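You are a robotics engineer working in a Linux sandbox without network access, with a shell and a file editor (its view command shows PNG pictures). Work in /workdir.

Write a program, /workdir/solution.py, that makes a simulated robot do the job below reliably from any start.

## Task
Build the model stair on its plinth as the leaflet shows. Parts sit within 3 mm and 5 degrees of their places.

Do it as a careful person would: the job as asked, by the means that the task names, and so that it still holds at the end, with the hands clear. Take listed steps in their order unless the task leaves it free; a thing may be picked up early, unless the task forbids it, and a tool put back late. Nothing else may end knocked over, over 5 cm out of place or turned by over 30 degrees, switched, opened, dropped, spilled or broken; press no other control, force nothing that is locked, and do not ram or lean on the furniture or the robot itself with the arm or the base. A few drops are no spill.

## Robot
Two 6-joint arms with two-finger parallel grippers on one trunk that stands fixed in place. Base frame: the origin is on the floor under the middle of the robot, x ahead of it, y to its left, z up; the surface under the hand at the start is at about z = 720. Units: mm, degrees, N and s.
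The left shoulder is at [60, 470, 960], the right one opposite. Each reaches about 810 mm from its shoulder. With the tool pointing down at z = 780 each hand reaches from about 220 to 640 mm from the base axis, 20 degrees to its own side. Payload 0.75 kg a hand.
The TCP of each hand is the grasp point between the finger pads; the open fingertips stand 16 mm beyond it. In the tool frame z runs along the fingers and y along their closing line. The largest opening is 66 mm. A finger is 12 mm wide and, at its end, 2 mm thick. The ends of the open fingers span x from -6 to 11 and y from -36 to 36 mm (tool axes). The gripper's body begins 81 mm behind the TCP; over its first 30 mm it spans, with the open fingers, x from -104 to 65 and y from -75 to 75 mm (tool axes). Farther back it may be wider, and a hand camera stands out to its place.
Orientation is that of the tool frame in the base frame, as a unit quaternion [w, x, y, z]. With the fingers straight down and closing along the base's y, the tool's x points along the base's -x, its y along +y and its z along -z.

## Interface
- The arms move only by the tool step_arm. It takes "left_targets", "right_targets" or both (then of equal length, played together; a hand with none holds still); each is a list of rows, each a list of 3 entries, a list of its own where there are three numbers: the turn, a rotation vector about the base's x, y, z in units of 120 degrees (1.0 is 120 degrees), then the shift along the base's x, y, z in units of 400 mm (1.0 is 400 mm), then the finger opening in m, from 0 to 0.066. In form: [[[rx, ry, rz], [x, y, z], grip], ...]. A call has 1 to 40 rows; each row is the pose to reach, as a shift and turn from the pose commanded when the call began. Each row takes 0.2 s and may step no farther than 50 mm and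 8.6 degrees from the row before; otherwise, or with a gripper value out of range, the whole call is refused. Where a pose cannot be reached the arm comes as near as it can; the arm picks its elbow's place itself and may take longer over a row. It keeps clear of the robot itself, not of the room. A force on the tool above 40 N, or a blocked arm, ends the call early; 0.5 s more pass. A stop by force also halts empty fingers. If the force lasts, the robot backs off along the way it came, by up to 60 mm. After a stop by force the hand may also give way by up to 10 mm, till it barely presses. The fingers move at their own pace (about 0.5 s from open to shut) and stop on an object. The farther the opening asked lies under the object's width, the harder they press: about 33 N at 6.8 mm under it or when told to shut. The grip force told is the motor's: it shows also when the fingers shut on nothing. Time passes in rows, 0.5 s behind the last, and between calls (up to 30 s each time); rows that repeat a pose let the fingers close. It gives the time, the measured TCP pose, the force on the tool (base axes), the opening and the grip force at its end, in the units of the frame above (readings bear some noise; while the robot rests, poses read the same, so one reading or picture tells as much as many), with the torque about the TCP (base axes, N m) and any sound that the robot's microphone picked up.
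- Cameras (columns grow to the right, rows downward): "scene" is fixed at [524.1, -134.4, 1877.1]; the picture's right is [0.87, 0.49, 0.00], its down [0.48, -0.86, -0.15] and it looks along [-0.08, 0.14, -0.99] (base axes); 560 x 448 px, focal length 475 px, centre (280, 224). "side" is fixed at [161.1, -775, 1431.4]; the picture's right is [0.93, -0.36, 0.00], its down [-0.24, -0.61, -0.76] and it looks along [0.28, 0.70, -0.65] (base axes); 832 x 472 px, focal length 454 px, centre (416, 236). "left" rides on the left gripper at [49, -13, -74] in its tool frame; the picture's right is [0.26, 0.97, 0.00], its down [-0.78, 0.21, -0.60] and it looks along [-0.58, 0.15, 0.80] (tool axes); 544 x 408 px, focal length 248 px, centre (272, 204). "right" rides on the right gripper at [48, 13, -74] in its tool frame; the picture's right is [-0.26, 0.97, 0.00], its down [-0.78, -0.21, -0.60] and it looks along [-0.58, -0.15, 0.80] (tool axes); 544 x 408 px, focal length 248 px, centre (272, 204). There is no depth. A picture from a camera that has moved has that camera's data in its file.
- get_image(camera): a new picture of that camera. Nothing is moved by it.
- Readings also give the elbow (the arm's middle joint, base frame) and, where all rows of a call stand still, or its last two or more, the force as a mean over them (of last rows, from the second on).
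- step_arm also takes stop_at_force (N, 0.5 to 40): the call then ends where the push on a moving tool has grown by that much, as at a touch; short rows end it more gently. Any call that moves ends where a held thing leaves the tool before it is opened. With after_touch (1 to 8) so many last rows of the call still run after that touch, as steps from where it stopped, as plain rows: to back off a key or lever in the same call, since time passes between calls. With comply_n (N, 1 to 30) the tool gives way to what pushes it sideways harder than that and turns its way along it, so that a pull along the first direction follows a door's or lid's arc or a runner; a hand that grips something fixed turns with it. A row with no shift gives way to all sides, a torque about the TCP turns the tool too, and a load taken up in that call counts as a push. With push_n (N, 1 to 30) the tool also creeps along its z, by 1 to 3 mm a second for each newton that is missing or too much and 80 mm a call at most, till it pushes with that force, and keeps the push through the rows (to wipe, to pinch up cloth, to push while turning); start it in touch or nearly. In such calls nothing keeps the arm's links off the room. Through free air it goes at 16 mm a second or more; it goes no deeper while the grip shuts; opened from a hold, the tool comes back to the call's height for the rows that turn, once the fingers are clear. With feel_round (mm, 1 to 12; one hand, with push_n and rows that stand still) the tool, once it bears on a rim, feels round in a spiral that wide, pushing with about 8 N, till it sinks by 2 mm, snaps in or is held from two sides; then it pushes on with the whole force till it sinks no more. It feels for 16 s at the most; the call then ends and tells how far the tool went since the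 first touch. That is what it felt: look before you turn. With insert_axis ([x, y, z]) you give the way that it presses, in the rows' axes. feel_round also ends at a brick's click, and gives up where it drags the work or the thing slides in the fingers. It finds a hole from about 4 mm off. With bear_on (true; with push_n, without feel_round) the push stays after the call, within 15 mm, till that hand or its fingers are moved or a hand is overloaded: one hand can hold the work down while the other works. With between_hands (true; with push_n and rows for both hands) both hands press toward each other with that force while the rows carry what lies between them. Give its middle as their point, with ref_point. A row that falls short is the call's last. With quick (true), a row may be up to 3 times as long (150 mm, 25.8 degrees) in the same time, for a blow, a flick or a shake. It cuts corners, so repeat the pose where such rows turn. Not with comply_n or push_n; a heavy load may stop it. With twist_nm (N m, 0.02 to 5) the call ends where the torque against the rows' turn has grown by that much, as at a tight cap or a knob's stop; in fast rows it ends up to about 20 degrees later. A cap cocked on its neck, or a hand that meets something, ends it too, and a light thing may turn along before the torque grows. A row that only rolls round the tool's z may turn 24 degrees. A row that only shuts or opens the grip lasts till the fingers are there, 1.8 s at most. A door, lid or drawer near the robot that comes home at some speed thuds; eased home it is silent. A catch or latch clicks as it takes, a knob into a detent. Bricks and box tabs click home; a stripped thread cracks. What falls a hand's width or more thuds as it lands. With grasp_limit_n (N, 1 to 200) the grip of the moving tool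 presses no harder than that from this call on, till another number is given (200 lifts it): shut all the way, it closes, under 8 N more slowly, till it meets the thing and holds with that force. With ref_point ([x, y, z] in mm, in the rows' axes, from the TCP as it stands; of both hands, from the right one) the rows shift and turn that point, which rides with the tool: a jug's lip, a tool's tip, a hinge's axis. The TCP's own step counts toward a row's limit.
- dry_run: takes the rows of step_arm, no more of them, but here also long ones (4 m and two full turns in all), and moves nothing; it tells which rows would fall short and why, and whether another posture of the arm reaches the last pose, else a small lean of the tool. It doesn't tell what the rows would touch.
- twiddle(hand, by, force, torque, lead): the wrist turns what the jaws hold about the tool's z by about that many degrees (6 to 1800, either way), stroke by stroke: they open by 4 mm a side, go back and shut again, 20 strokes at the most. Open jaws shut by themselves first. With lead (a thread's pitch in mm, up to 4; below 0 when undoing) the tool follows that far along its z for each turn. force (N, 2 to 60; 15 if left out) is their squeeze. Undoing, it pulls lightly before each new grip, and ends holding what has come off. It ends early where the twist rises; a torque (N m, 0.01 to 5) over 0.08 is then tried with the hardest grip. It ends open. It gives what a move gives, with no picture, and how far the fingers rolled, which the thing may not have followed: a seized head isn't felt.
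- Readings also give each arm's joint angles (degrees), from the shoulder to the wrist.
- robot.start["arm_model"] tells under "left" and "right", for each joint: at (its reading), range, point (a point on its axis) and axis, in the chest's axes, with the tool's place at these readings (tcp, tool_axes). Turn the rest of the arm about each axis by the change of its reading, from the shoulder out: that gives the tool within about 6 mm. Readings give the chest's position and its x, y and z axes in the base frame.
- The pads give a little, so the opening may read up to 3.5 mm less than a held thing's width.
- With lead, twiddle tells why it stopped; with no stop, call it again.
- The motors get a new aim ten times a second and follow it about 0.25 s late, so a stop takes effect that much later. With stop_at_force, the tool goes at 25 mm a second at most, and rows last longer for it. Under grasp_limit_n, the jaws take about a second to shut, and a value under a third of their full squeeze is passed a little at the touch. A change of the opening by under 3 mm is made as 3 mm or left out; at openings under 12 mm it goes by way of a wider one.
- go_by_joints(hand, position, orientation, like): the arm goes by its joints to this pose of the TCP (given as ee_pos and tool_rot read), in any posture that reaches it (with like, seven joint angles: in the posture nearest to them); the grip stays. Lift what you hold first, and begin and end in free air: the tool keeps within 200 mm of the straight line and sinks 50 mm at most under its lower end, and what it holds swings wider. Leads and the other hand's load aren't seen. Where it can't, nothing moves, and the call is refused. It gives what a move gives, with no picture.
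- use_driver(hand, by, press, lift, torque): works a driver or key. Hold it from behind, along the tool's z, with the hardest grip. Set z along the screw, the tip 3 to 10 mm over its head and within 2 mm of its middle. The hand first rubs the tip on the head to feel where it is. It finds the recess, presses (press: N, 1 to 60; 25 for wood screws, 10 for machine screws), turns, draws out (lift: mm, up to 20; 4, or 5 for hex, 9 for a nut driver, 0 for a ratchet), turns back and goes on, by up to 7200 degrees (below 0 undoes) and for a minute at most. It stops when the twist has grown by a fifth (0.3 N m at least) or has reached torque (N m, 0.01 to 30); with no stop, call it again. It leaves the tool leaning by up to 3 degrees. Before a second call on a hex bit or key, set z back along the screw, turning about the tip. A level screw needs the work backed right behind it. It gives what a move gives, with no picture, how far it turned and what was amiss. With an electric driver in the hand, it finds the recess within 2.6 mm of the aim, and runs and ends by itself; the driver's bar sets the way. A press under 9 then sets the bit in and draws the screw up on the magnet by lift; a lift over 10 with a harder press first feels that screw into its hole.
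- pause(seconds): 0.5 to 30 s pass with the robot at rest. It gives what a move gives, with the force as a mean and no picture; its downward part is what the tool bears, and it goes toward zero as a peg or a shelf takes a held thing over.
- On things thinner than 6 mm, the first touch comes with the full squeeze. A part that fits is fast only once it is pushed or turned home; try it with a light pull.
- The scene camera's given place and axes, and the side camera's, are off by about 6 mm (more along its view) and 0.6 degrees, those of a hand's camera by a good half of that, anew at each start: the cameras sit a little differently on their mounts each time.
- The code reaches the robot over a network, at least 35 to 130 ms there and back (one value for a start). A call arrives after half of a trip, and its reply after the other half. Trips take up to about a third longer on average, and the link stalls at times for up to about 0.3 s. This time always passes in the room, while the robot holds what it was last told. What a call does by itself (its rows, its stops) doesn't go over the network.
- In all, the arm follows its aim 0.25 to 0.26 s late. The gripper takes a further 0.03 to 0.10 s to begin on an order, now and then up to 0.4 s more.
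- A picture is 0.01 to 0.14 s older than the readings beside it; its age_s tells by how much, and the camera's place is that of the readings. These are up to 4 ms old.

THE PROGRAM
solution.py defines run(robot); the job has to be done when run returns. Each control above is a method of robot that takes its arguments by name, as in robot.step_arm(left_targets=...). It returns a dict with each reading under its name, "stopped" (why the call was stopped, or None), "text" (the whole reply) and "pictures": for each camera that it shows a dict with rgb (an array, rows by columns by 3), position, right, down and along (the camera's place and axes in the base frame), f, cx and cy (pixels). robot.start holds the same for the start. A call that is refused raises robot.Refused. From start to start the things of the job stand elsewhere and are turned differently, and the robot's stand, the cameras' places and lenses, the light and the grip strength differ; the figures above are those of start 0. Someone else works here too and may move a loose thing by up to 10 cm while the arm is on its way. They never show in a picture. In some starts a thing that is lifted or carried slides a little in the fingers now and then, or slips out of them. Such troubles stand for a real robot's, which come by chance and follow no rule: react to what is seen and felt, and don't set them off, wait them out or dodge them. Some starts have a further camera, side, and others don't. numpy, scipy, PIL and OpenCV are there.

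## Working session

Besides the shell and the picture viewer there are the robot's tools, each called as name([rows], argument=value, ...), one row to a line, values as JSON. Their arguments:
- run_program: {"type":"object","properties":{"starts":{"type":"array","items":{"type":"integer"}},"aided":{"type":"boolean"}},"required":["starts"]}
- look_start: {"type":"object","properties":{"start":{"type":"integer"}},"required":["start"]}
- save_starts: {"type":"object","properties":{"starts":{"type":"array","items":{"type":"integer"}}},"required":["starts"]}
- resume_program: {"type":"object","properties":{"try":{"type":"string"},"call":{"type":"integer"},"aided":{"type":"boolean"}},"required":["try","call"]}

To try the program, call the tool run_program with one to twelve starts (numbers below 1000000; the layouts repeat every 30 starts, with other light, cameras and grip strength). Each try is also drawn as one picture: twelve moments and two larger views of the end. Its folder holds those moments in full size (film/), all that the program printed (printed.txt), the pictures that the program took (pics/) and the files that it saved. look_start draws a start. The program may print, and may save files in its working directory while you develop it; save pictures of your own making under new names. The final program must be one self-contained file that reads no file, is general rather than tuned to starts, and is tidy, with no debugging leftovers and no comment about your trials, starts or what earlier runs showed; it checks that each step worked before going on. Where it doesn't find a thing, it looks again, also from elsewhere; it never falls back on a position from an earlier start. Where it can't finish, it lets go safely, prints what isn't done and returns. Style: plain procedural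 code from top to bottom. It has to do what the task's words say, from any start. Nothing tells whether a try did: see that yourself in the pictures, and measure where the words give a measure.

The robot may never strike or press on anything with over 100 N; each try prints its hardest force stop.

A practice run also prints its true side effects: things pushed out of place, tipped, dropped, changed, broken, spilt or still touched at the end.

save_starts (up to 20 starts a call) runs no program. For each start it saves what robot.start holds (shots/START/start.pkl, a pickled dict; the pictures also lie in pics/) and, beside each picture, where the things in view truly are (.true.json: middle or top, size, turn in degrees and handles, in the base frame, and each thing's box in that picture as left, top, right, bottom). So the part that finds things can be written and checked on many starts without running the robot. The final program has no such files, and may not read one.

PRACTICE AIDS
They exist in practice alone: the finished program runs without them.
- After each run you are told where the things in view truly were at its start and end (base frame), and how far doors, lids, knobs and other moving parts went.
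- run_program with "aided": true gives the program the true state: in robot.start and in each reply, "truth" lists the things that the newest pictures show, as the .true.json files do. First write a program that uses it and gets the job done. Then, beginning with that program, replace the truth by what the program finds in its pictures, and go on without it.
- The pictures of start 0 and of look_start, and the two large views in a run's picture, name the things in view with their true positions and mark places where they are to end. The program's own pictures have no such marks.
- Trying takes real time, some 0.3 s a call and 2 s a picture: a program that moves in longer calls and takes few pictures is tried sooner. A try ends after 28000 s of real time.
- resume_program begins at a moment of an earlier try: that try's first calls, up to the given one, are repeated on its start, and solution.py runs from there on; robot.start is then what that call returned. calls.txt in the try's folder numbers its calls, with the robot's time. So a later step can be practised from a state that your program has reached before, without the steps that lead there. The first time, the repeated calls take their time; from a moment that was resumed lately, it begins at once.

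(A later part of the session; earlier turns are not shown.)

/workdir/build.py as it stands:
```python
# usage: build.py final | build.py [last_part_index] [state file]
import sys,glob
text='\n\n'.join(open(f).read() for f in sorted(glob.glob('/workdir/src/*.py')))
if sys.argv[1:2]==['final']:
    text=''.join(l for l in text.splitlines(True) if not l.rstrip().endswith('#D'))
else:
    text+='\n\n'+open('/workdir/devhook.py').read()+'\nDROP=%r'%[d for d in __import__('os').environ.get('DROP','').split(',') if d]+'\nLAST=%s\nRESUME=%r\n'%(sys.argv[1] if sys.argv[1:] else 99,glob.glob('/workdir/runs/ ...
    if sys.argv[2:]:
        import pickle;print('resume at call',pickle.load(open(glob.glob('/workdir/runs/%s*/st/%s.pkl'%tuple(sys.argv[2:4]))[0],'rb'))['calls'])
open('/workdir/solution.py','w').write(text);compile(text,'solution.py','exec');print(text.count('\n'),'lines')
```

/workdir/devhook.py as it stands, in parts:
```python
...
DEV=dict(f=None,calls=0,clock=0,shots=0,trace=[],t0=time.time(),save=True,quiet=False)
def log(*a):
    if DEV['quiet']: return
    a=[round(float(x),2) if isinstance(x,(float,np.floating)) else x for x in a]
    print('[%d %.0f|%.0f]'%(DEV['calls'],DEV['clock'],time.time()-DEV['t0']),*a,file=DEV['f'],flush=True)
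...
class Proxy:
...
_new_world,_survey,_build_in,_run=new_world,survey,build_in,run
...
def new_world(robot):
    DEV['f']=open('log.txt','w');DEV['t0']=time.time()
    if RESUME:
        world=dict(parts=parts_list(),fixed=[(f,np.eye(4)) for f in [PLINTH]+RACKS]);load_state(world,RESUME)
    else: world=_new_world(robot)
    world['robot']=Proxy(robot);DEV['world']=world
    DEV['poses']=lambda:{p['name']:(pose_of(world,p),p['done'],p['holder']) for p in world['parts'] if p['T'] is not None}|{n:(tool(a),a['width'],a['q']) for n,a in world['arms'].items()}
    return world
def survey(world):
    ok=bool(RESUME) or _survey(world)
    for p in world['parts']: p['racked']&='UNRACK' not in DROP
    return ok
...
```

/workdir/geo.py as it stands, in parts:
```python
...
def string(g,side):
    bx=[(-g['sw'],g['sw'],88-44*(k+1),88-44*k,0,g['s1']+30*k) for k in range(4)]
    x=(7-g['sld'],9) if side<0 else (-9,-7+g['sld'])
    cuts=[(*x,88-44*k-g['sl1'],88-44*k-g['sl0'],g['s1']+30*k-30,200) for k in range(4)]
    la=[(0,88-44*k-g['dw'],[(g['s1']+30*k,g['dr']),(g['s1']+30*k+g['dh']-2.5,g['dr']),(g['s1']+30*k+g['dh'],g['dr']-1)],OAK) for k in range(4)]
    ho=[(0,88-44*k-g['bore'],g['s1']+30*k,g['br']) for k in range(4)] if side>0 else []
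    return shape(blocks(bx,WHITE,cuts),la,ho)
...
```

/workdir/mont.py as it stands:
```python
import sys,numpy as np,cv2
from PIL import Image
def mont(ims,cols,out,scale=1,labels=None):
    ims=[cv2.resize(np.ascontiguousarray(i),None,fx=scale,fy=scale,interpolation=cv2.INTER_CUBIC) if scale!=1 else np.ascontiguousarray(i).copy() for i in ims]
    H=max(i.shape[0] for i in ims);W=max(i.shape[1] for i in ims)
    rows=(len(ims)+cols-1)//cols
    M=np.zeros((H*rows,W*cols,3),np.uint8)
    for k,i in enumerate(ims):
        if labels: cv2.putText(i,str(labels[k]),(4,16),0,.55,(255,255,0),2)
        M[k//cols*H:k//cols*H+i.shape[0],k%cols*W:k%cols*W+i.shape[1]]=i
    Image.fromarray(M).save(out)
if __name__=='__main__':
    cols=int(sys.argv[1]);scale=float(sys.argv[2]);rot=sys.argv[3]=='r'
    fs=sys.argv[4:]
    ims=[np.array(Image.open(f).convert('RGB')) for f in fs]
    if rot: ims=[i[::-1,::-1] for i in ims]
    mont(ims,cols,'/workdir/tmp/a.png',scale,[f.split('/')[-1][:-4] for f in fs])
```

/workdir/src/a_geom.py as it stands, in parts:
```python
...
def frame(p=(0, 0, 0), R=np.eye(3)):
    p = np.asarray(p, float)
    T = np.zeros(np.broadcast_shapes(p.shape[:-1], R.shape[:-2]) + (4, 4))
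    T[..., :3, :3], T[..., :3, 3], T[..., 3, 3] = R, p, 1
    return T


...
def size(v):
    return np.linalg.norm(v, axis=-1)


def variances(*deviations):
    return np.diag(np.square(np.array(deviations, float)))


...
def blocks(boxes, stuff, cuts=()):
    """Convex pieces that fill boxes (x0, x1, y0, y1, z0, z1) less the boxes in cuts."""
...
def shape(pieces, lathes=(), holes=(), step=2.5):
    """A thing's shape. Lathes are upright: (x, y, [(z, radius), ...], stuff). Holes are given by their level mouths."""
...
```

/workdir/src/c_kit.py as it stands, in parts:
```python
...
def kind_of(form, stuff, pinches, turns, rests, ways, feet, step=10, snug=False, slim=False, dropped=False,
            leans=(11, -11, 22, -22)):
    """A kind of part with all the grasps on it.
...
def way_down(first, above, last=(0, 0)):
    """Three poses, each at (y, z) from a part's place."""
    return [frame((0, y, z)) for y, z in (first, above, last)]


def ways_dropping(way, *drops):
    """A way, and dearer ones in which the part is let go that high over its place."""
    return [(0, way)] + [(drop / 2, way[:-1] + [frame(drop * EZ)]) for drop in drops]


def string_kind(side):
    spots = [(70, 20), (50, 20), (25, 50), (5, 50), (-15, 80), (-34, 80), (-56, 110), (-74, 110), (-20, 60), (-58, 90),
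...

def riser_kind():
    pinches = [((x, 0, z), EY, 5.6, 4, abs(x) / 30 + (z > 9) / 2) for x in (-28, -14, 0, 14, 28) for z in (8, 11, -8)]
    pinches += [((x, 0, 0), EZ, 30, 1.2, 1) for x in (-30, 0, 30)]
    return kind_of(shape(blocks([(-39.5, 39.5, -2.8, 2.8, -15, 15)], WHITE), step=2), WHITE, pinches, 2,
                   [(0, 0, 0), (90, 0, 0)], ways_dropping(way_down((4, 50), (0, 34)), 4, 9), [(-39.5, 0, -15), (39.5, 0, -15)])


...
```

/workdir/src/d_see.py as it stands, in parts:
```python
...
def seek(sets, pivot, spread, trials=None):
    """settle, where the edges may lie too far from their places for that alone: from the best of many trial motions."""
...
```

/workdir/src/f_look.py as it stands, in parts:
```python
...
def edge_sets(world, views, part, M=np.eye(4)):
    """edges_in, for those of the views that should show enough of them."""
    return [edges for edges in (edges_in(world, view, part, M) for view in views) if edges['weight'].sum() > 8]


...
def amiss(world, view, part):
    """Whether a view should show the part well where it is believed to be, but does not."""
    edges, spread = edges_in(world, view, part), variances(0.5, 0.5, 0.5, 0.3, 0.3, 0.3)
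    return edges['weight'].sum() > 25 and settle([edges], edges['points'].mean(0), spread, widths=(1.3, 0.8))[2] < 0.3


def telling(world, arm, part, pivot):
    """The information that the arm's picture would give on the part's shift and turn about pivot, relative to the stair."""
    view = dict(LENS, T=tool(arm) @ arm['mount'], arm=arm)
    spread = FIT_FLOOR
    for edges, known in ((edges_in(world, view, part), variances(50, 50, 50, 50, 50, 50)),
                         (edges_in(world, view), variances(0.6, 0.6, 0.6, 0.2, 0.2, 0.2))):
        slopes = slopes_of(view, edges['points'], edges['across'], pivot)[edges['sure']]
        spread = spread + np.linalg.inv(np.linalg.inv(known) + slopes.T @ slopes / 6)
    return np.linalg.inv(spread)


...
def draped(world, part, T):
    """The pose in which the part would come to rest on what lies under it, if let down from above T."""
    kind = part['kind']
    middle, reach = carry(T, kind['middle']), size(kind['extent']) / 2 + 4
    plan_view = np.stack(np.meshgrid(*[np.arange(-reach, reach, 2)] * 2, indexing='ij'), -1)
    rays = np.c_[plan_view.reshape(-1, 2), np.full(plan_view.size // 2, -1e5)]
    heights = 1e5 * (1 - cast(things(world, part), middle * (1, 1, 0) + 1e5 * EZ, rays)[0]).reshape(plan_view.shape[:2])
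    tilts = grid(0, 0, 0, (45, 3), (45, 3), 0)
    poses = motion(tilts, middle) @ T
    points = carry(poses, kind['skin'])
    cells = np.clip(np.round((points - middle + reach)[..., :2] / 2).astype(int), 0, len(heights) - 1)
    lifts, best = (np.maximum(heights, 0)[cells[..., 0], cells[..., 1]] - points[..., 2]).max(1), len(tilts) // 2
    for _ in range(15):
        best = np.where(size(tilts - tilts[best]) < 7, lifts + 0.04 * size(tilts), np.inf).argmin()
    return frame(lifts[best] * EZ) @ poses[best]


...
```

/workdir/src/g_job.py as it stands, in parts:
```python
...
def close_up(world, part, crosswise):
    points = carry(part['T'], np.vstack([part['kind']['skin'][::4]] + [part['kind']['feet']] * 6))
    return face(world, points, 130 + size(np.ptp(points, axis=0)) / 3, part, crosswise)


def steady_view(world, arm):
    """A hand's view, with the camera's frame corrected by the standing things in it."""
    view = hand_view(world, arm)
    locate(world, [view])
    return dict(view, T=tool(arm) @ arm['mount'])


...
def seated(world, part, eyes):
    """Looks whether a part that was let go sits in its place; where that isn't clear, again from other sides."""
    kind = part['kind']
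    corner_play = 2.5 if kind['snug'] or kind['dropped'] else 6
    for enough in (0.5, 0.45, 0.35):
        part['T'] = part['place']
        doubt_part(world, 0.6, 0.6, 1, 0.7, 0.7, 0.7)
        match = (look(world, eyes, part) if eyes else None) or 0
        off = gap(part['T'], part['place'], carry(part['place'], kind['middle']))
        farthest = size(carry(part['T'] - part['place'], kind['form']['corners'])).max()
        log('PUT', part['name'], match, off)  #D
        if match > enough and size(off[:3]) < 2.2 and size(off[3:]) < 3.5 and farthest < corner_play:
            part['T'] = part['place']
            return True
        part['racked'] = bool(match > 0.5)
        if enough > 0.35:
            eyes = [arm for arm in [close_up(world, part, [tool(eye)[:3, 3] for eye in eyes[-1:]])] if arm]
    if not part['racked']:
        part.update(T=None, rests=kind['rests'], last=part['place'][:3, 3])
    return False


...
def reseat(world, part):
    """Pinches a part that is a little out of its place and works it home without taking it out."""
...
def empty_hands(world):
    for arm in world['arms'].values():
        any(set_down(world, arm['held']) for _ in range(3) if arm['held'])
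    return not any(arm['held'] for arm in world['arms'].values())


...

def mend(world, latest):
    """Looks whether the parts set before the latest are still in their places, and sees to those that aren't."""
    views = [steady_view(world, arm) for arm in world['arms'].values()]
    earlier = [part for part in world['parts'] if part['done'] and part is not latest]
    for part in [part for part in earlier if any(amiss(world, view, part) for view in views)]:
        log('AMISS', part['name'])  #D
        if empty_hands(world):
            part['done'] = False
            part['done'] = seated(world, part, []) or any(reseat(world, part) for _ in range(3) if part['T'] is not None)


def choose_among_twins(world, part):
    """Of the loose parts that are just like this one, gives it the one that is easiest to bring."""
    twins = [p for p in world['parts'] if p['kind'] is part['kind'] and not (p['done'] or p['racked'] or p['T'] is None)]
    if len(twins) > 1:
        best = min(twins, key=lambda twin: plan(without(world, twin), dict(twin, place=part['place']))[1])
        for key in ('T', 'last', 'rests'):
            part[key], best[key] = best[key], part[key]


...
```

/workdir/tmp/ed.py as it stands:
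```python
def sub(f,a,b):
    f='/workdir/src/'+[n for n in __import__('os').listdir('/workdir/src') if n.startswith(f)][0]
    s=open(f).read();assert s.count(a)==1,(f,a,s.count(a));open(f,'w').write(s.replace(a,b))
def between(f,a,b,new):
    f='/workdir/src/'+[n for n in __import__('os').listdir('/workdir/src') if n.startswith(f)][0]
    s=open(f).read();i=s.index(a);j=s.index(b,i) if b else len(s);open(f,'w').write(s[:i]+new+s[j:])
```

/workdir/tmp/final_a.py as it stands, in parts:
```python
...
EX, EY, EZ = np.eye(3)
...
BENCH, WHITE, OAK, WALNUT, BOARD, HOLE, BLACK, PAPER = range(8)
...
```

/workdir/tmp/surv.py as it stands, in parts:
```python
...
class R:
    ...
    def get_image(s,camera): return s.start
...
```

View /workdir/tmp/a.png

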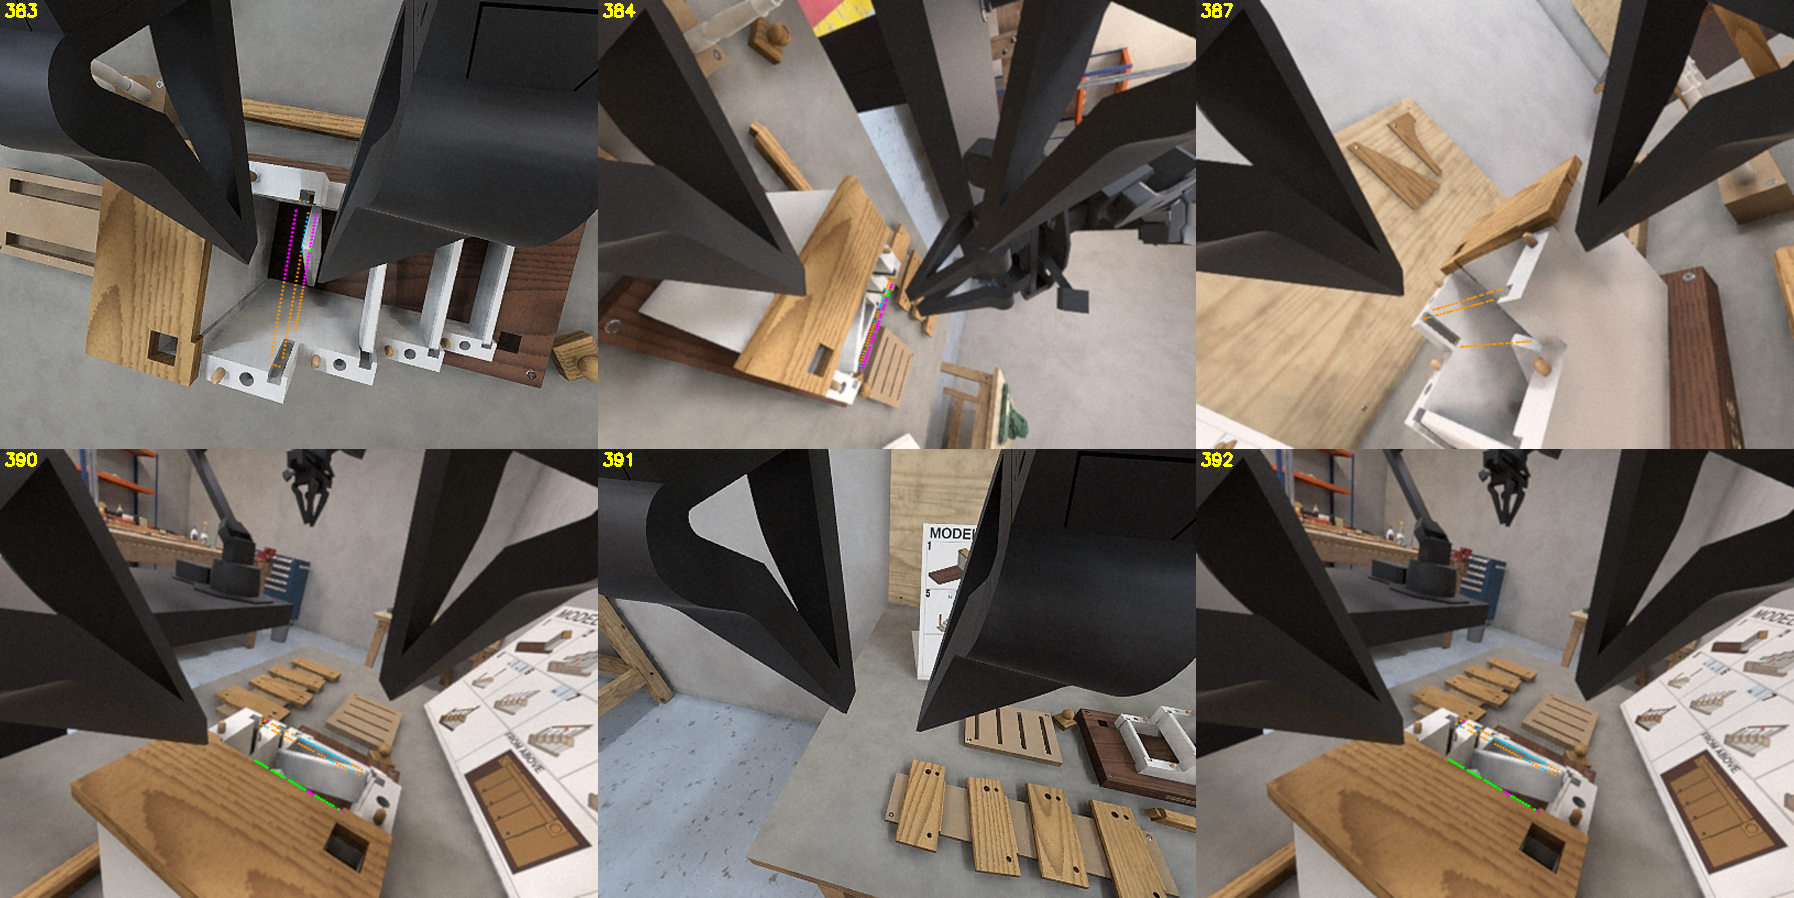

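```bash
cd /workdir && cat > tmp/e_b.py <<'EOF'
import sys; sys.path.insert(0,'/workdir/tmp')
from ed import *
sub('c','''def ways_dropping(way, *drops):
    """A way, and dearer ones in which the part is let go that high over its place."""
    return [(0, way)] + [(drop / 2, way[:-1] + [frame(drop * EZ)]) for drop in drops]


''','')
sub('c','''    return kind_of(shape(blocks([(-39.5, 39.5, -2.8, 2.8, -15, 15)], WHITE), step=2), WHITE, pinches, 2,
                   [(0, 0, 0), (90, 0, 0)], ways_dropping(way_down((4, 50), (0, 34)), 4, 9), [(-39.5, 0, -15), (39.5, 0, -15)])
''','''    ways = [(cost, way_down((4, 50), (0, 34), (0, drop))) for cost, drop in ((0, 2.5), (2, 5), (4.5, 9))]
    return kind_of(shape(blocks([(-39.5, 39.5, -2.8, 2.8, -15, 15)], WHITE), step=2), WHITE, pinches, 2,
                   [(0, 0, 0), (90, 0, 0)], ways, [(-39.5, 0, -15), (39.5, 0, -15)])
''')
sub('c','''def riser_kind():
''','''def riser_kind():
    """A riser is let go a little over its place and drops home, since pressing on it can force the strings apart."""
''')
sub('f','''def telling(world''','''def splay_of(world, views):
    """By how many degrees views show the two strings to lean away from each other."""
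    spread, angles = variances(0.3, 0.3, 0.4, 0.2, 2, 0.2), []
    for view in views:
        pairs = [(edge_sets(world, [view], string), string['place'][:3, 3]) for string in world['parts'][:2]]
        if all(sets for sets, _ in pairs):
            angles += list(np.diff([seek(sets, foot, spread)[0][4] for sets, foot in pairs]))
    log('splay', np.array(angles))  #D
    return np.mean(angles) if angles else 0


def telling(world''')
sub('g','''    kind = part['kind']
    corner_play''','''    kind, misses = part['kind'], 0
    corner_play''')
sub('g','''        if match > enough and size(off[:3])''','''        if match > enough + 0.25 * misses and size(off[:3])''')
sub('g','''        part['racked'] = bool(match > 0.5)
''','''        part['racked'], misses = bool(match > 0.5 + 0.25 * misses), misses + (0 < match < 0.3)
''')
sub('g','''    """Looks whether the parts set before the latest are still in their places, and sees to those that aren't."""
    views = [steady_view(world, arm) for arm in world['arms'].values()]
    earlier = [part for part in world['parts'] if part['done'] and part is not latest]
''','''    """Frees the latest part if it wedges the strings apart, and sees to earlier parts that are no longer in their places."""
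    views = [steady_view(world, arm) for arm in world['arms'].values()]
    if latest['done'] and latest['name'].startswith('riser') and splay_of(world, views) > 1.3:
        latest['done'] = False
        latest['done'] = reseat(world, latest)
        views = [steady_view(world, arm) for arm in world['arms'].values()]
    earlier = [part for part in world['parts'] if part['done'] and part is not latest]
''')
EOF
python3 tmp/e_b.py; grep -n "ways_dropping" src/*.py; awk '$2>560 && $2<680' runs/050_start151/calls.txt | awk '{printf "%s:%s:%s ", $1,$2,substr($4,1,1)}'
```

```text
283:562.6:s 284:564.3:s 285:564.5:g 286:564.6:g 287:565.9:g 288:566.6:g 289:571.7:s 290:574.1:s 291:575.6:s 292:575.7:g 293:585.1:s 294:589.6:s 295:589.7:g 296:594.8:s 297:603.7:s 298:609.4:s 299:609.6:g 300:611.7:s 301:613.4:s 302:613.5:g 303:615.4:s 304:617.0:s 305:618.5:s 306:621.2:s 307:621.4:g 308:630.8:s 309:639.7:s 310:639.9:g 311:640.0:g 312:643.4:s 313:643.5:g 314:643.7:g 315:647.0:s 316:649.1:s 317:649.3:g 318:649.5:g 319:651.9:s 320:652.1:g 321:652.2:g 322:655.0:s 323:655.1:g 324:655.3:g 325:658.5:s 326:660.6:s 327:660.7:g 328:660.9:g 329:663.1:s 330:663.3:g 331:663.5:g 332:665.7:s 333:665.9:g 334:666.0:g 335:668.2:s 336:668.4:g 337:668.5:g 338:670.0:s 339:672.7:s 340:674.1:s 341:674.3:g 342:674.5:g 
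```

```bash
cd /workdir && cat >> devhook.py <<'EOF'
PRESET=next((int(d[6:]) for d in globals().get('DROP',[]) if d.startswith('PRESET')),0)
EOF
python3 - <<'EOF'
s=open('/workdir/devhook.py').read()
s=s.replace("PRESET=next((int(d[6:]) for d in globals().get('DROP',[]) if d.startswith('PRESET')),0)\n","")
s=s.replace("""    else: world=_new_world(robot)
""","""    elif preset():
        for n in('left','right'): robot.step_arm(**{n+'_targets':[[[0,0,0],[0,0,k*.05],.066] for k in range(1,6)]})
        s=robot.get_image(camera='left');s['pictures'].update(robot.get_image(camera='right')['pictures'])
        robot=Proxy(robot);robot.start=s;world=_new_world(robot)
        for p in world['parts'][:preset()]: p.update(done=True,racked=False,T=p['place'])
    else: world=_new_world(robot)
""")
s=s.replace("""    for p in world['parts']: p['racked']&=""","""    if preset() and 'MEND' in DROP:
        p=world['parts'][preset()-1];close_up(world,p,[]);mend(world,p)
    for p in world['parts']: p['racked']&=""")
s+="def preset(): return next((int(d[6:]) for d in DROP if d.startswith('PRESET')),0)\n"
open('/workdir/devhook.py','w').write(s)
EOF
DROP="PRESET5,MEND" python3 build.py 6
```

```text
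2248 lines
```

resume_program(try="050_start151", call=288, aided=false)

```text
start 151: the program crashed; ended at 571 s after 4 calls; force stops 0; side effects: none; picture: runs/051_start151/film.png
truly, at the start (base frame, mm): plain string middle [515.0, -260.0, 790.0], turned -90.0 degrees; bored string middle [575.0, -260.0, 790.0], turned -90.0 degrees; riser middle [515.0, 372.0, 739.0], turned -90.0 degrees; tread middle [352.0, 443.0, 732.0], turned -90.0 degrees; spindle middle [405.0, -185.0, 786.0], turned -90.0 degrees; riser middle [515.0, 334.0, 739.0], turned -90.0 degrees; tread middle [347.0, 353.0, 732.0], turned -83.0 degrees; spindle middle [405.0, -225.0, 786.0], turned -90.0 degrees; riser middle [515.0, 296.0, 739.0], turned -90.0 degrees; tread middle [356.0, 273.0, 732.0], turned -88.0 degrees; spindle middle [405.0, -265.0, 786.0], turned -90.0 degrees; riser middle [515.0, 258.0, 739.0], turned -90.0 degrees; tread middle [352.0, 191.0, 732.0], turned -90.0 degrees; spindle middle [405.0, -305.0, 786.0], turned -90.0 degrees; handrail middle [408.0, 10.0, 728.0], turned -93.0 degrees; short newel post middle [357.0, -380.0, 804.0], turned -90.0 degrees
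truly, at the end (base frame, mm): plain string middle [473.0, 49.0, 796.0], turned -90.0 degrees; bored string middle [560.0, 49.0, 797.0], turned -90.0 degrees; riser middle [515.0, 372.0, 739.0], turned -90.0 degrees; tread middle [352.0, 443.0, 732.0], turned -90.0 degrees; spindle middle [405.0, -185.0, 786.0], turned -90.0 degrees; riser middle [518.0, 43.0, 809.0], turned 90.0 degrees; tread middle [347.0, 353.0, 732.0], turned -83.0 degrees; spindle middle [405.0, -225.0, 786.0], turned -90.0 degrees; riser middle [515.0, 87.0, 779.0], turned -90.0 degrees; tread middle [356.0, 273.0, 732.0], turned -88.0 degrees; spindle middle [405.0, -265.0, 786.0], turned -90.0 degrees; riser middle [515.0, 131.0, 749.0], turned -90.0 degrees; tread middle [352.0, 191.0, 732.0], turned -90.0 degrees; spindle middle [405.0, -305.0, 786.0], turned -90.0 degrees; handrail middle [408.0, 10.0, 728.0], turned -93.0 degrees; short newel post middle [357.0, -380.0, 804.0], turned -90.0 degrees
Traceback (most recent call last):
  File "solution.py", line 2216, in run
    try: _run(robot);log('FINISHED',[p['name'] for p in DEV['world']['parts'] if not p['done']])
         ~~~~^^^^^^^
  File "solution.py", line 2119, in run
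    world = new_world(robot)
  File "solution.py", line 2195, in new_world
    robot=Proxy(robot);robot.start=s;world=_new_world(robot)
                                           ~~~~~~~~~~^^^^^^^
  File "solution.py", line 2098, in new_world
    arms = {name: new_arm(robot.start, name, errors, slice(24 * k, 24 * k + 24)) for k, name in enumerate(SHOULDERS)}
                  ~~~~~~~^^^^^^^^^^^^^^^^^^^^^^^^^^^^^^^^^^^^^^^^^^^^^^^^^^^^^^^
  File "solution.py", line 339, in new_arm
    T = read_tool(start, name)
  File "solution.py", line 328, in read_tool
    w, x, y, z = reading[name + '_tool_rot']
                 ~~~~~~~^^^^^^^^^^^^^^^^^^^^
KeyError: 'left_tool_rot'
```

```bash
cd /workdir && python3 - <<'EOF'
s=open('/workdir/devhook.py').read()
s=s.replace("for n in('left','right'): robot.step_arm(","for n in('left','right'): s=robot.step_arm(")
s=s.replace("s=robot.get_image(camera='left');s['pictures'].update(robot.get_image(camera='right')['pictures'])","s=robot.pause(seconds=1);s['pictures']={n:robot.get_image(camera=n)['pictures'][n] for n in('left','right')}")
open('/workdir/devhook.py','w').write(s)
EOF
DROP="PRESET5,MEND" python3 build.py 6
```

```text
2248 lines
```

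resume_program(try="050_start151", call=288, aided=false)

```text
start 151: the program crashed; ended at 716 s after 54 calls; force stops 0; side effects: stair riser1 is still touched; picture: runs/052_start151/film.png
truly, at the start (base frame, mm): plain string middle [515.0, -260.0, 790.0], turned -90.0 degrees; bored string middle [575.0, -260.0, 790.0], turned -90.0 degrees; riser middle [515.0, 372.0, 739.0], turned -90.0 degrees; tread middle [352.0, 443.0, 732.0], turned -90.0 degrees; spindle middle [405.0, -185.0, 786.0], turned -90.0 degrees; riser middle [515.0, 334.0, 739.0], turned -90.0 degrees; tread middle [347.0, 353.0, 732.0], turned -83.0 degrees; spindle middle [405.0, -225.0, 786.0], turned -90.0 degrees; riser middle [515.0, 296.0, 739.0], turned -90.0 degrees; tread middle [356.0, 273.0, 732.0], turned -88.0 degrees; spindle middle [405.0, -265.0, 786.0], turned -90.0 degrees; riser middle [515.0, 258.0, 739.0], turned -90.0 degrees; tread middle [352.0, 191.0, 732.0], turned -90.0 degrees; spindle middle [405.0, -305.0, 786.0], turned -90.0 degrees; handrail middle [408.0, 10.0, 728.0], turned -93.0 degrees; short newel post middle [357.0, -380.0, 804.0], turned -90.0 degrees
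truly, at the end (base frame, mm): plain string middle [473.0, 49.0, 796.0], turned -90.0 degrees; bored string middle [560.0, 49.0, 797.0], turned -90.0 degrees; riser middle [515.0, 372.0, 739.0], turned -90.0 degrees; tread middle [352.0, 443.0, 732.0], turned -90.0 degrees; spindle middle [405.0, -185.0, 786.0], turned -90.0 degrees; riser middle [518.0, 43.0, 811.0], turned 90.0 degrees; tread middle [347.0, 353.0, 732.0], turned -83.0 degrees; spindle middle [405.0, -225.0, 786.0], turned -90.0 degrees; riser middle [515.0, 87.0, 779.0], turned -90.0 degrees; tread middle [356.0, 273.0, 732.0], turned -88.0 degrees; spindle middle [405.0, -265.0, 786.0], turned -90.0 degrees; riser middle [515.0, 131.0, 749.0], turned -90.0 degrees; tread middle [352.0, 191.0, 732.0], turned -90.0 degrees; spindle middle [405.0, -305.0, 786.0], turned -90.0 degrees; handrail middle [408.0, 10.0, 728.0], turned -93.0 degrees; short newel post middle [357.0, -380.0, 804.0], turned -90.0 degrees
Traceback (most recent call last):
  File "solution.py", line 2216, in run
    try: _run(robot);log('FINISHED',[p['name'] for p in DEV['world']['parts'] if not p['done']])
         ~~~~^^^^^^^
  File "solution.py", line 2120, in run
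    for stage in (build, finish) if survey(world) else ():
                                    ~~~~~~^^^^^^^
  File "solution.py", line 2204, in survey
    p=world['parts'][preset()-1];close_up(world,p,[]);mend(world,p)
                                                      ~~~~^^^^^^^^^
  File "solution.py", line 2010, in mend
    latest['done'] = reseat(world, latest)
                     ~~~~~~^^^^^^^^^^^^^^^
  File "solution.py", line 1975, in reseat
    done = work_home(world, part, above, goal, 1, range(4))
  File "solution.py", line 1940, in work_home
    if bring_down(world, part, eyes, above, goal, min(match - 0.1, GOOD), attempt):
       ~~~~~~~~~~^^^^^^^^^^^^^^^^^^^^^^^^^^^^^^^^^^^^^^^^^^^^^^^^^^^^^^^^^^^^^^^^^
  File "solution.py", line 1895, in lower_in
    before, (_, out, height) = height, short_of(world, part, eyes, goal, enough).max(0)
                                       ~~~~~~~~^^^^^^^^^^^^^^^^^^^^^^^^^^^^^^^^^
  File "solution.py", line 1858, in short_of
    log('  lower', *DEV.pop('step', (0, 0)), 0, 'h', carry(pose_of(world, part) - part['place'], part['kind']['feet'])[:, 2].max(), 'off', gap(pose_of(world, part), part['place']), 'F', DEV['trace'][-len(eyes) - 1][3][part['holder'] + '_ft_force'])  #D
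                                                                                                                                                                                          ~~~~~~~~~~~~~~~~~~~~~~~~~~~~~~~^^^^^^^^^^^^^^^^^^^^^^^^^^^^^^
KeyError: 'left_ft_force'
```

```bash
cd /workdir && grep -v '#' runs/052_start151/log.txt | tail -12 | cut -c1-200; python3 - <<'EOF'
s=open('/workdir/devhook.py').read()
s=s.replace("robot=Proxy(robot);robot.start=s;world=_new_world(robot)","fake=Proxy(robot);fake.start=s;world=_new_world(fake)")
s=s.replace("world['robot']=Proxy(robot);DEV['world']=world","world['robot']=Proxy(robot);DEV['world']=world\n    if preset(): world['robot'].start=s")
open('/workdir/devhook.py','w').write(s)
EOF
DROP="PRESET5,MEND" python3 build.py 6
```

```text
[64 685|47] travel left [-54.  42.  68.  29.  53. 111.] 1 2
[68 692|49]    wider None 0.63 0.63 [ 0.32  0.38 -0.51  0.13  0.16  0.03]
[76 699|51]   seen riser 3 [-0.02  0.08  0.01  0.23 -0.01  0.01]
[78 701|52]   closed 4.8 for 5.6 tool moved [ 0.54 -0.33 -0.28  0.03 -0.23  0.  ]
[78 701|53]   posts [3.21 3.99 3.23 3.01 3.26 3.26 3.52 4.06 4.12 3.13 3.07 4.05 3.56 4.12]
[78 701|53] travel right [26. 31. 95. 82. 48. 62.] 1 1
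[84 708|57]    wider None 0.61 0.63 [ 0.14 -0.22 -0.22  0.01  0.13 -0.02]
[84 708|58]    wider None 0.66 0.66 [ 0.14  0.15  0.07  0.01 -0.02 -0.05]
[84 708|58]   at 0.88 [-0.9  -0.25 -0.24  0.28  0.64  0.11]
[90 711|60]    wider None 0.61 0.61 [ 0.57 -0.04  0.16 -0.04  0.34  0.  ]
[90 711|61]    wider None 0.63 0.63 [-0.12  0.    0.06  0.   -0.03  0.02]
[90 711|61]   at 0.8 [-1.09  0.55  5.31  0.25  0.19 -0.12]
2249 lines
```

resume_program(try="050_start151", call=288, aided=false)

```text
start 151: the program ran to its end; ended at 973 s after 189 calls; force stops 0; side effects: none; picture: runs/053_start151/film.png
truly, at the start (base frame, mm): plain string middle [515.0, -260.0, 790.0], turned -90.0 degrees; bored string middle [575.0, -260.0, 790.0], turned -90.0 degrees; riser middle [515.0, 372.0, 739.0], turned -90.0 degrees; tread middle [352.0, 443.0, 732.0], turned -90.0 degrees; spindle middle [405.0, -185.0, 786.0], turned -90.0 degrees; riser middle [515.0, 334.0, 739.0], turned -90.0 degrees; tread middle [347.0, 353.0, 732.0], turned -83.0 degrees; spindle middle [405.0, -225.0, 786.0], turned -90.0 degrees; riser middle [515.0, 296.0, 739.0], turned -90.0 degrees; tread middle [356.0, 273.0, 732.0], turned -88.0 degrees; spindle middle [405.0, -265.0, 786.0], turned -90.0 degrees; riser middle [515.0, 258.0, 739.0], turned -90.0 degrees; tread middle [352.0, 191.0, 732.0], turned -90.0 degrees; spindle middle [405.0, -305.0, 786.0], turned -90.0 degrees; handrail middle [408.0, 10.0, 728.0], turned -93.0 degrees; short newel post middle [357.0, -380.0, 804.0], turned -90.0 degrees
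truly, at the end (base frame, mm): plain string middle [473.0, 49.0, 796.0], turned -90.0 degrees; bored string middle [557.0, 49.0, 796.0], turned -90.0 degrees; riser middle [515.0, -1.0, 839.0], turned -90.0 degrees; tread middle [352.0, 443.0, 732.0], turned -90.0 degrees; spindle middle [405.0, -185.0, 786.0], turned -90.0 degrees; riser middle [515.0, 43.0, 809.0], turned 90.0 degrees; tread middle [347.0, 353.0, 732.0], turned -83.0 degrees; spindle middle [405.0, -225.0, 786.0], turned -90.0 degrees; riser middle [515.0, 87.0, 779.0], turned -90.0 degrees; tread middle [515.0, 118.0, 768.0], turned -90.0 degrees; spindle middle [405.0, -265.0, 786.0], turned -90.0 degrees; tread middle [352.0, 191.0, 732.0], turned -90.0 degrees; spindle middle [405.0, -305.0, 786.0], turned -90.0 degrees; handrail middle [408.0, 10.0, 728.0], turned -93.0 degrees; short newel post middle [357.0, -380.0, 804.0], turned -90.0 degrees; newel cap middle [560.0, 216.0, 737.0], turned -54.0 degrees
```

```bash
cd /workdir && grep -v '#' runs/053_start151/log.txt | grep -vE 'wider|travel|posts|survey' | cut -c1-170 | head -50
```

```text
[0 0|4] mount left [-1.03  4.62 -1.32  0.12 -0.13 -0.06] 0.83
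[1 574|4] aim set left [-50.03  45.89  35.68  14.88  81.63 128.7 ] [-0.02  0.34  0.75 -0.01 -0.19  0.05]
[2 582|6] mount right [-1.67 -0.58 -3.48 -0.12 -0.24  0.11] 0.65
[3 583|7] aim set right [ 30.11  26.47  70.47  44.32  62.95 -22.09] [-0.02  0.33  0.21 -0.17  0.08 -0.17]
[15 626|28] calibrated left 4 [-0.06 -0.14 -0.09  0.48  2.39  1.41  6.67  0.38  2.26  0.1   0.19 -0.02 -0.36  0.33  0.45 -0.12  0.01  0.02 -0.08  0.01  0.19 -0.02  0.   -
[26 665|43] calibrated right 4 [-0.72  0.07 -0.12  2.96 -1.95  0.79 -9.14 -1.19  3.42  0.06  0.12 -0.25 -0.48  0.15 -0.7  -0.04  0.08  0.01  0.02  0.02 -0.2   0.03  0.   
[30 677|54] splay [2.37]
[30 677|56] RESEAT riser 3 0.3 left at [0. 0. 7.] dir [ 0.3  0.  -0.9] cl [ 0. -1.  0.]
[42 706|65]   seen riser 3 [ 0.01  0.04 -0.01  0.36 -0.02 -0.16]
[43 708|65]   closed 4.8 for 5.6 tool moved [ 0.52  0.1   1.63 -0.02 -0.25  0.02]
[46 714|71]   at 0.83 [-0.22  0.15  0.44  0.52  0.3  -0.06]
[49 717|74]   at 0.77 [-0.6   0.66  3.15  0.24  0.3   0.05]
[53 721|77]   lower 0 -2 0 h 1.59 off [-0.26  0.89  1.55  0.22 -0.06 -0.07] F [-7.8, 9.7, -1.1]
[58 727|81] PUT riser 3 0.87 [-0.18  0.45 -0.33  0.55 -0.15 -0.06]
[60 727|83] AMISS bored string
[60 727|83] PUT bored string 0 [0. 0. 0. 0. 0. 0.]
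[64 738|86] PUT bored string 0.92 [ 3.04  0.03  0.44 -0.1   3.09  0.13]
[67 752|91] PUT bored string 0.82 [ 3.35  0.3   0.03 -0.06  3.29  0.08]
[67 752|92] RESEAT bored string 2.38 left at [  0. -57. 110.] dir [ 0.  -0.9 -0.5] cl [-1.  0. -0.]
[79 775|99]   seen bored string [ 0.04 -0.15  0.25 -0.01  0.1  -0.09]
[80 776|100]   closed 13.6 for 14.2 tool moved [ 0.67  0.55  2.12 -0.08  0.09 -0.02]
[83 784|108]   at 0.75 [-0.11  0.1   1.18 -0.04  3.59 -0.01]
[86 788|112]   at 0.78 [-0.47  0.8   1.92  0.19 -0.08 -0.14]
[90 793|115]   lower 0 -2 0 h 1.01 off [-0.35 -0.49  0.86  0.1  -0.09 -0.02] F [-17.1, 9.0, 1.7]
[95 799|118] PUT bored string 0.85 [ 0.13 -0.03  0.16  0.18  0.02  0.05]
[95 799|126] STATE riser 4 call 95
[95 799|129] PLAN riser 4 0 0 0 left at [1. 0. 7.] dir [ 0.6  0.  -0.8] cl [ 0. -1.  0.]
[109 845|141]   seen riser 4 [-0.32  0.03 -0.11  0.05  0.14  0.09]
[110 847|142]   closed 4.8 for 5.6 tool moved [ 1.05 -0.94  0.91 -0.23 -0.26 -0.13]
[112 849|144]   in hand [-1.72 -0.08 -0.09  0.62 -0.23  0.01] 4.8
[112 849|146] PLAN riser 4 0.12 0 0 left at [ 2. -0.  8.] dir [ 0.6 -0.  -0.8] cl [-0. -1.  0.]
[116 866|156]   at 0.69 [ 0.5   6.85 55.03 -0.11  0.39  0.34]
[119 869|158]   at 0.56 [ 0.37 -0.3  38.53  0.08 -0.07  0.09]
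[123 874|162]   lower 0 24.37 0 h 24.01 off [-0.72  0.54 23.85  0.37  0.23 -0.02] F [1.1, -1.7, -1.8]
[126 876|164]   lower 0 13.51 0 h 16.56 off [ 0.67 -0.11 16.26  0.12  0.42  0.12] F [-5.3, 7.8, -1.5]
[129 879|166]   lower 0 6.06 0 h 7.78 off [-0.06  0.42  7.75 -0.01 -0.04  0.17] F [-1.3, 1.9, -2.9]
[132 881|169]   lower 0 -2 0 h 0.43 off [ 0.58  0.14  0.38 -0.07  0.07  0.  ] F [-4.8, 7.5, -2.9]
[137 888|171] PUT riser 4 0.92 [ 0.27 -0.07 -0.57  0.38  0.01 -0.12]
[139 888|173] splay [0.08 0.15]
[139 888|173] STATE tread 1 call 139
[143 907|186] inspect V1 tread 1 [0.6  0.6  0.6  0.6  0.18 0.17] [-1.  0.  2.] [-159.  224.   12.] TRUE None
[143 907|187] PLAN tread 1 0 0 0 left at [-57.   1.  -0.] dir [ 0.3  0.  -0.9] cl [0. 1. 0.]
[154 933|196]   seen tread 1 [ 0.23  0.13  0.03  0.35 -0.21 -0.19]
[155 935|196]   closed 49.2 for 50.1 tool moved [ 0.7   0.11  0.45 -0.09 -0.12  0.39]
[157 938|198]   in hand [-0.61 -0.24  0.61  0.03 -0.28 -0.18] 49.2
[157 938|199] PLAN tread 1 0.12 0 0 left at [-58.   1.  -0.] dir [ 0.3  0.  -0.9] cl [0. 1. 0.]
[161 949|207]   at 0.7 [-0.22  9.91 39.51  0.04 -0.01  0.33]
[164 953|209]   at 0.65 [ 1.56  5.22 20.91  0.   -0.16  0.12]
[168 958|213]   lower 0 0 0 h 10.59 off [-0.84 -0.26 10.56  0.05  0.05  0.11] F [-2.0, 2.3, -1.0]
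[171 960|215]   lower 0 0 0 h 10.26 off [ 0.53  0.73 10.28  0.11 -0.01  0.17] F [-4.2, 6.6, -1.7]
```

```bash
cd /workdir && cat > tmp/e_c.py <<'EOF'
import sys; sys.path.insert(0,'/workdir/tmp')
from ed import *
s=open('/workdir/src/g_job.py').read()
a=s.index('def mend(');b=s.index('def choose_among_twins')
s=s[:a]+'''def mend(world, latest):
    """Looks whether the parts set before the latest are still in their places, and sees to those that aren't.

    A riser between strings that lean apart is set afresh, and both strings are looked at closely."""
    views = [steady_view(world, arm) for arm in world['arms'].values()]
    splayed = latest['done'] and latest['name'].startswith('riser') and splay_of(world, views) > 1.3
    suspects = [latest] if splayed else []
    for part in [part for part in world['parts'] if part['done'] and part is not latest]:
        if (splayed and part['kind']['snug']) or any(amiss(world, view, part) for view in views):
            suspects.append(part)
    for part in suspects:
        log('AMISS', part['name'])  #D
        if empty_hands(world):
            part['done'] = False
            sits = part is not latest and seated(world, part, [])
            part['done'] = sits or any(reseat(world, part) for _ in range(3) if part['T'] is not None)


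'''+s[b:]
open('/workdir/src/g_job.py','w').write(s)
EOF
python3 tmp/e_c.py; DROP="PRESET5,MEND" python3 build.py 5
```

```text
2252 lines
```

resume_program(try="050_start151", call=288, aided=false)

```text
start 151: the program ran to its end; ended at 831 s after 114 calls; force stops 0; side effects: none; picture: runs/054_start151/film.png
truly, at the start (base frame, mm): plain string middle [515.0, -260.0, 790.0], turned -90.0 degrees; bored string middle [575.0, -260.0, 790.0], turned -90.0 degrees; riser middle [515.0, 372.0, 739.0], turned -90.0 degrees; tread middle [352.0, 443.0, 732.0], turned -90.0 degrees; spindle middle [405.0, -185.0, 786.0], turned -90.0 degrees; riser middle [515.0, 334.0, 739.0], turned -90.0 degrees; tread middle [347.0, 353.0, 732.0], turned -83.0 degrees; spindle middle [405.0, -225.0, 786.0], turned -90.0 degrees; riser middle [515.0, 296.0, 739.0], turned -90.0 degrees; tread middle [356.0, 273.0, 732.0], turned -88.0 degrees; spindle middle [405.0, -265.0, 786.0], turned -90.0 degrees; riser middle [515.0, 258.0, 739.0], turned -90.0 degrees; tread middle [352.0, 191.0, 732.0], turned -90.0 degrees; spindle middle [405.0, -305.0, 786.0], turned -90.0 degrees; handrail middle [408.0, 10.0, 728.0], turned -93.0 degrees; short newel post middle [357.0, -380.0, 804.0], turned -90.0 degrees
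truly, at the end (base frame, mm): plain string middle [473.0, 49.0, 796.0], turned -90.0 degrees; bored string middle [557.0, 49.0, 796.0], turned -90.0 degrees; riser middle [515.0, -1.0, 839.0], turned -90.0 degrees; tread middle [352.0, 443.0, 732.0], turned -90.0 degrees; spindle middle [405.0, -185.0, 786.0], turned -90.0 degrees; riser middle [515.0, 43.0, 809.0], turned 90.0 degrees; tread middle [347.0, 353.0, 732.0], turned -83.0 degrees; spindle middle [405.0, -225.0, 786.0], turned -90.0 degrees; riser middle [514.0, 87.0, 779.0], turned -90.0 degrees; tread middle [356.0, 273.0, 732.0], turned -88.0 degrees; spindle middle [405.0, -265.0, 786.0], turned -90.0 degrees; riser middle [515.0, 131.0, 749.0], turned -90.0 degrees; tread middle [352.0, 191.0, 732.0], turned -90.0 degrees; spindle middle [405.0, -305.0, 786.0], turned -90.0 degrees; handrail middle [408.0, 10.0, 728.0], turned -93.0 degrees; short newel post middle [357.0, -380.0, 804.0], turned -90.0 degrees
```

```bash
cd /workdir && grep -v '#' runs/054_start151/log.txt | grep -E 'splay|AMISS|PUT|RESEAT|lower|STATE' | cut -c1-170 | head -50
```

```text
[6 587|15] survey lower cap [0.33 0.32 0.3  0.29 0.29] (array([ 45.15, 166.28,   0.05]), array([ 0.02,  0.  , 41.49]))
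[30 681|49] splay [2.32]
[30 681|49] AMISS riser 3
[30 681|50] RESEAT riser 3 0.2 left at [0. 0. 7.] dir [ 0.3  0.  -0.9] cl [0. 1. 0.]
[53 721|73]   lower 0 -2 0 h 1.11 off [-1.04  0.33  0.9   0.19 -0.31  0.04] F [12.1, -13.6, -2.9]
[58 727|76] PUT riser 3 0.91 [-0.27 -0.04  0.19  0.15 -0.11 -0.26]
[58 727|76] AMISS plain string
[58 727|76] PUT plain string 0 [0. 0. 0. 0. 0. 0.]
[62 738|79] PUT plain string 0.95 [-0.01  0.33  0.18  0.09 -0.09  0.07]
[62 738|79] AMISS bored string
[62 738|79] PUT bored string 0 [0. 0. 0. 0. 0. 0.]
[64 746|82] PUT bored string 0.86 [-0.16 -0.02 -0.08  0.01  0.1   0.08]
[64 746|90] STATE riser 4 call 64
[90 813|120]   lower 0 26.98 0 h 31.89 off [-0.02 -0.58 31.76 -0.14 -0.19  0.2 ] F [-1.2, 2.6, -2.2]
[93 816|122]   lower 0 22.39 0 h 27.49 off [ 0.25 -0.36 27.44  0.02  0.07  0.09] F [-7.8, 10.6, -1.5]
[96 818|124]   lower 0 17.99 0 h 16.94 off [-0.19  0.69 16.57  0.34  0.55 -0.04] F [-2.8, 4.6, -4.2]
[99 821|127]   lower 0 6.44 0 h 9.72 off [ 1.47 -0.46  9.48 -0.09  0.34  0.19] F [4.8, -7.2, -0.1]
[102 823|129]   lower 0 -0.78 0 h 2.33 off [ 1.22 -0.04  2.21 -0.17  0.19  0.25] F [0.3, -0.5, -0.9]
[107 829|136] PUT riser 4 0.89 [ 0.3  -0.12 -0.61  0.43 -0.03  0.02]
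[109 829|138] splay [-0.13  0.09]
[109 829|138] STATE tread 1 call 109
```

```bash
cd /workdir && cat > tmp/ends.py <<'EOF'
import sys,glob,os,json; sys.path.insert(0,'/workdir')
from mont import *
ims=[];lab=[]
for d in sorted(glob.glob('/workdir/runs/%s_*'%sys.argv[1])):
    f=sorted(glob.glob(d+'/film/*.png'))[-1];im=np.array(Image.open(f).convert('RGB'))
    ims.append(im);lab.append(d.split('_start')[1])
print(ims[0].shape)
mont([i[70:370,150:450] if i.shape[0]<500 else i[int(i.shape[0]*.15):int(i.shape[0]*.83),int(i.shape[1]*.27):int(i.shape[1]*.8)] for i in ims],4,'/workdir/tmp/a.png',1.5,lab)
ims=[]
for d in sorted(glob.glob('/workdir/runs/%s_*'%sys.argv[1])):
    fs=sorted(glob.glob(d+'/pics/*_left.png')+glob.glob(d+'/pics/*_right.png'),key=lambda f:int(os.path.basename(f).split('_')[0]))[-2:]
    ims+=[np.array(Image.open(f).convert('RGB'))[::-1,::-1] for f in fs]
mont(ims,6,'/workdir/tmp/b.png',.6,[l for l in lab for _ in (0,1)])
EOF
python3 tmp/ends.py 050
```

```text
(400, 640, 3)
```

View /workdir/tmp/b.png

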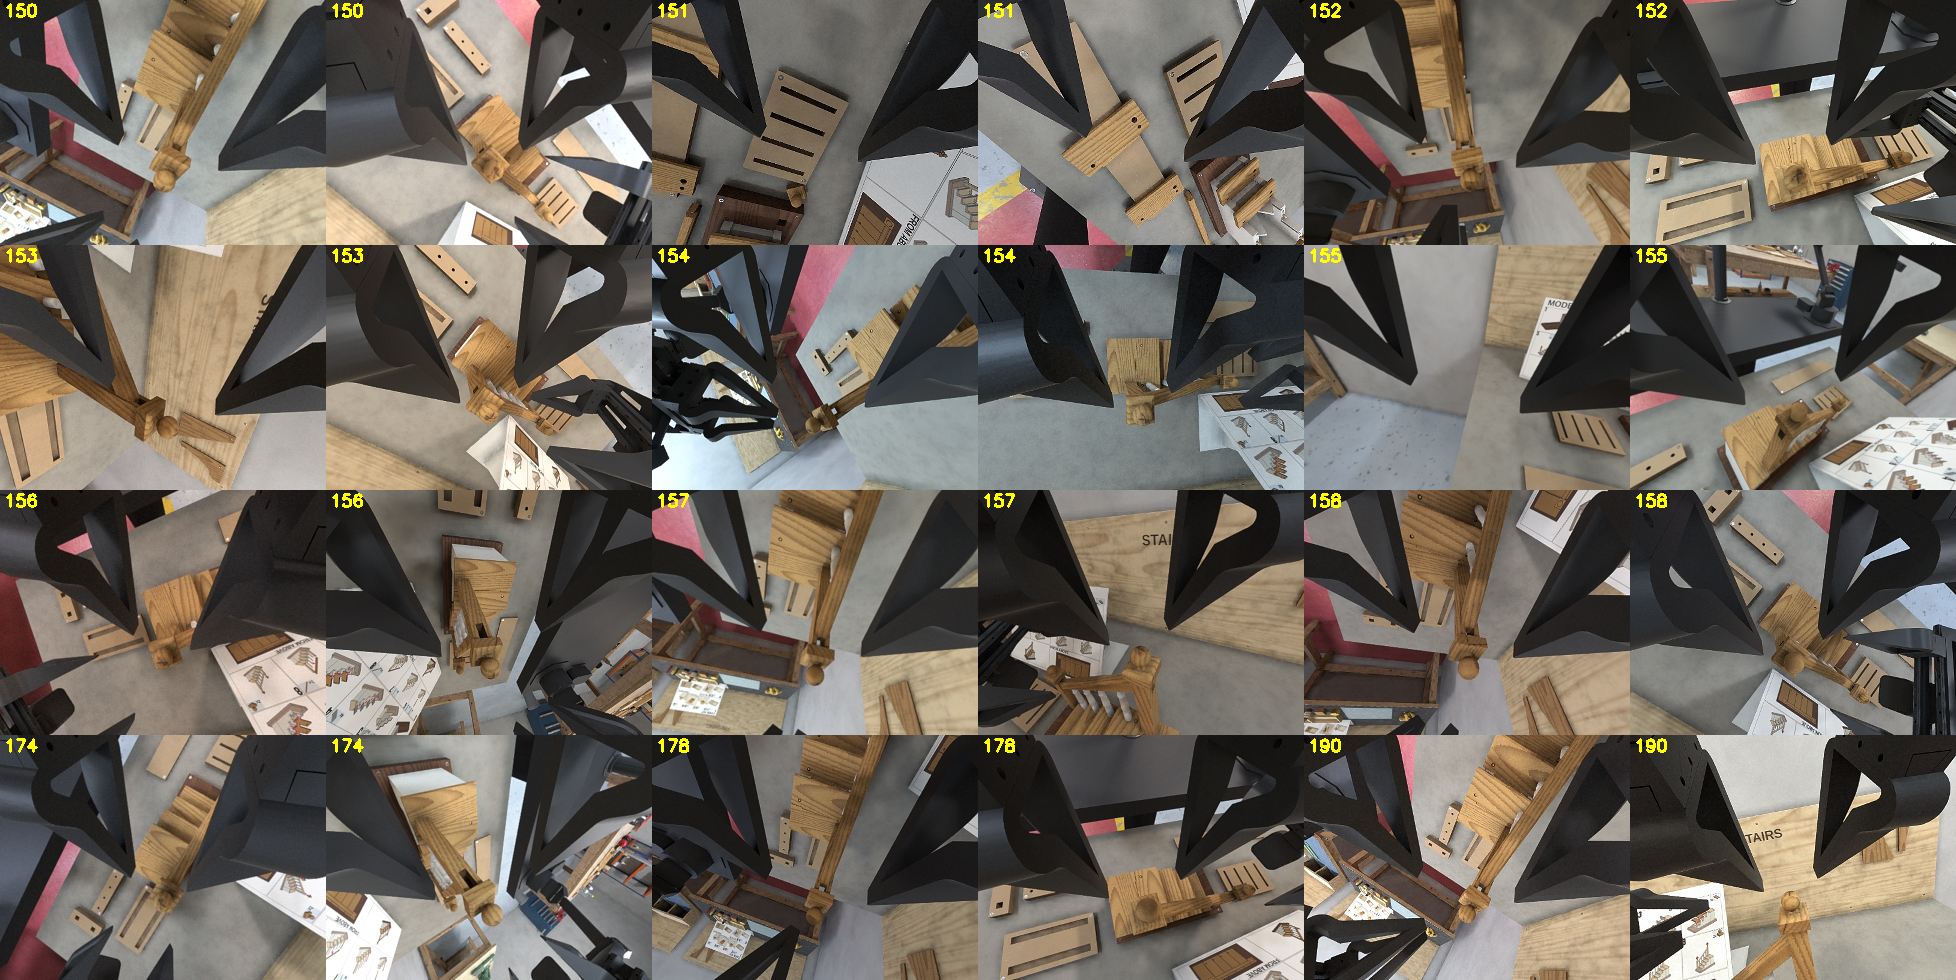

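```bash
cd /workdir && python3 build.py final && python3 tmp/unused.py | grep -v '^kw'; mkdir -p old/v12 && cp src/*.py old/v12/ && cp solution.py old/v12_final.py; python3 build.py; df -h /workdir | tail -1
```

```text
2097 lines
2252 lines
/dev/vda        252G   22G   61G  26% /
```

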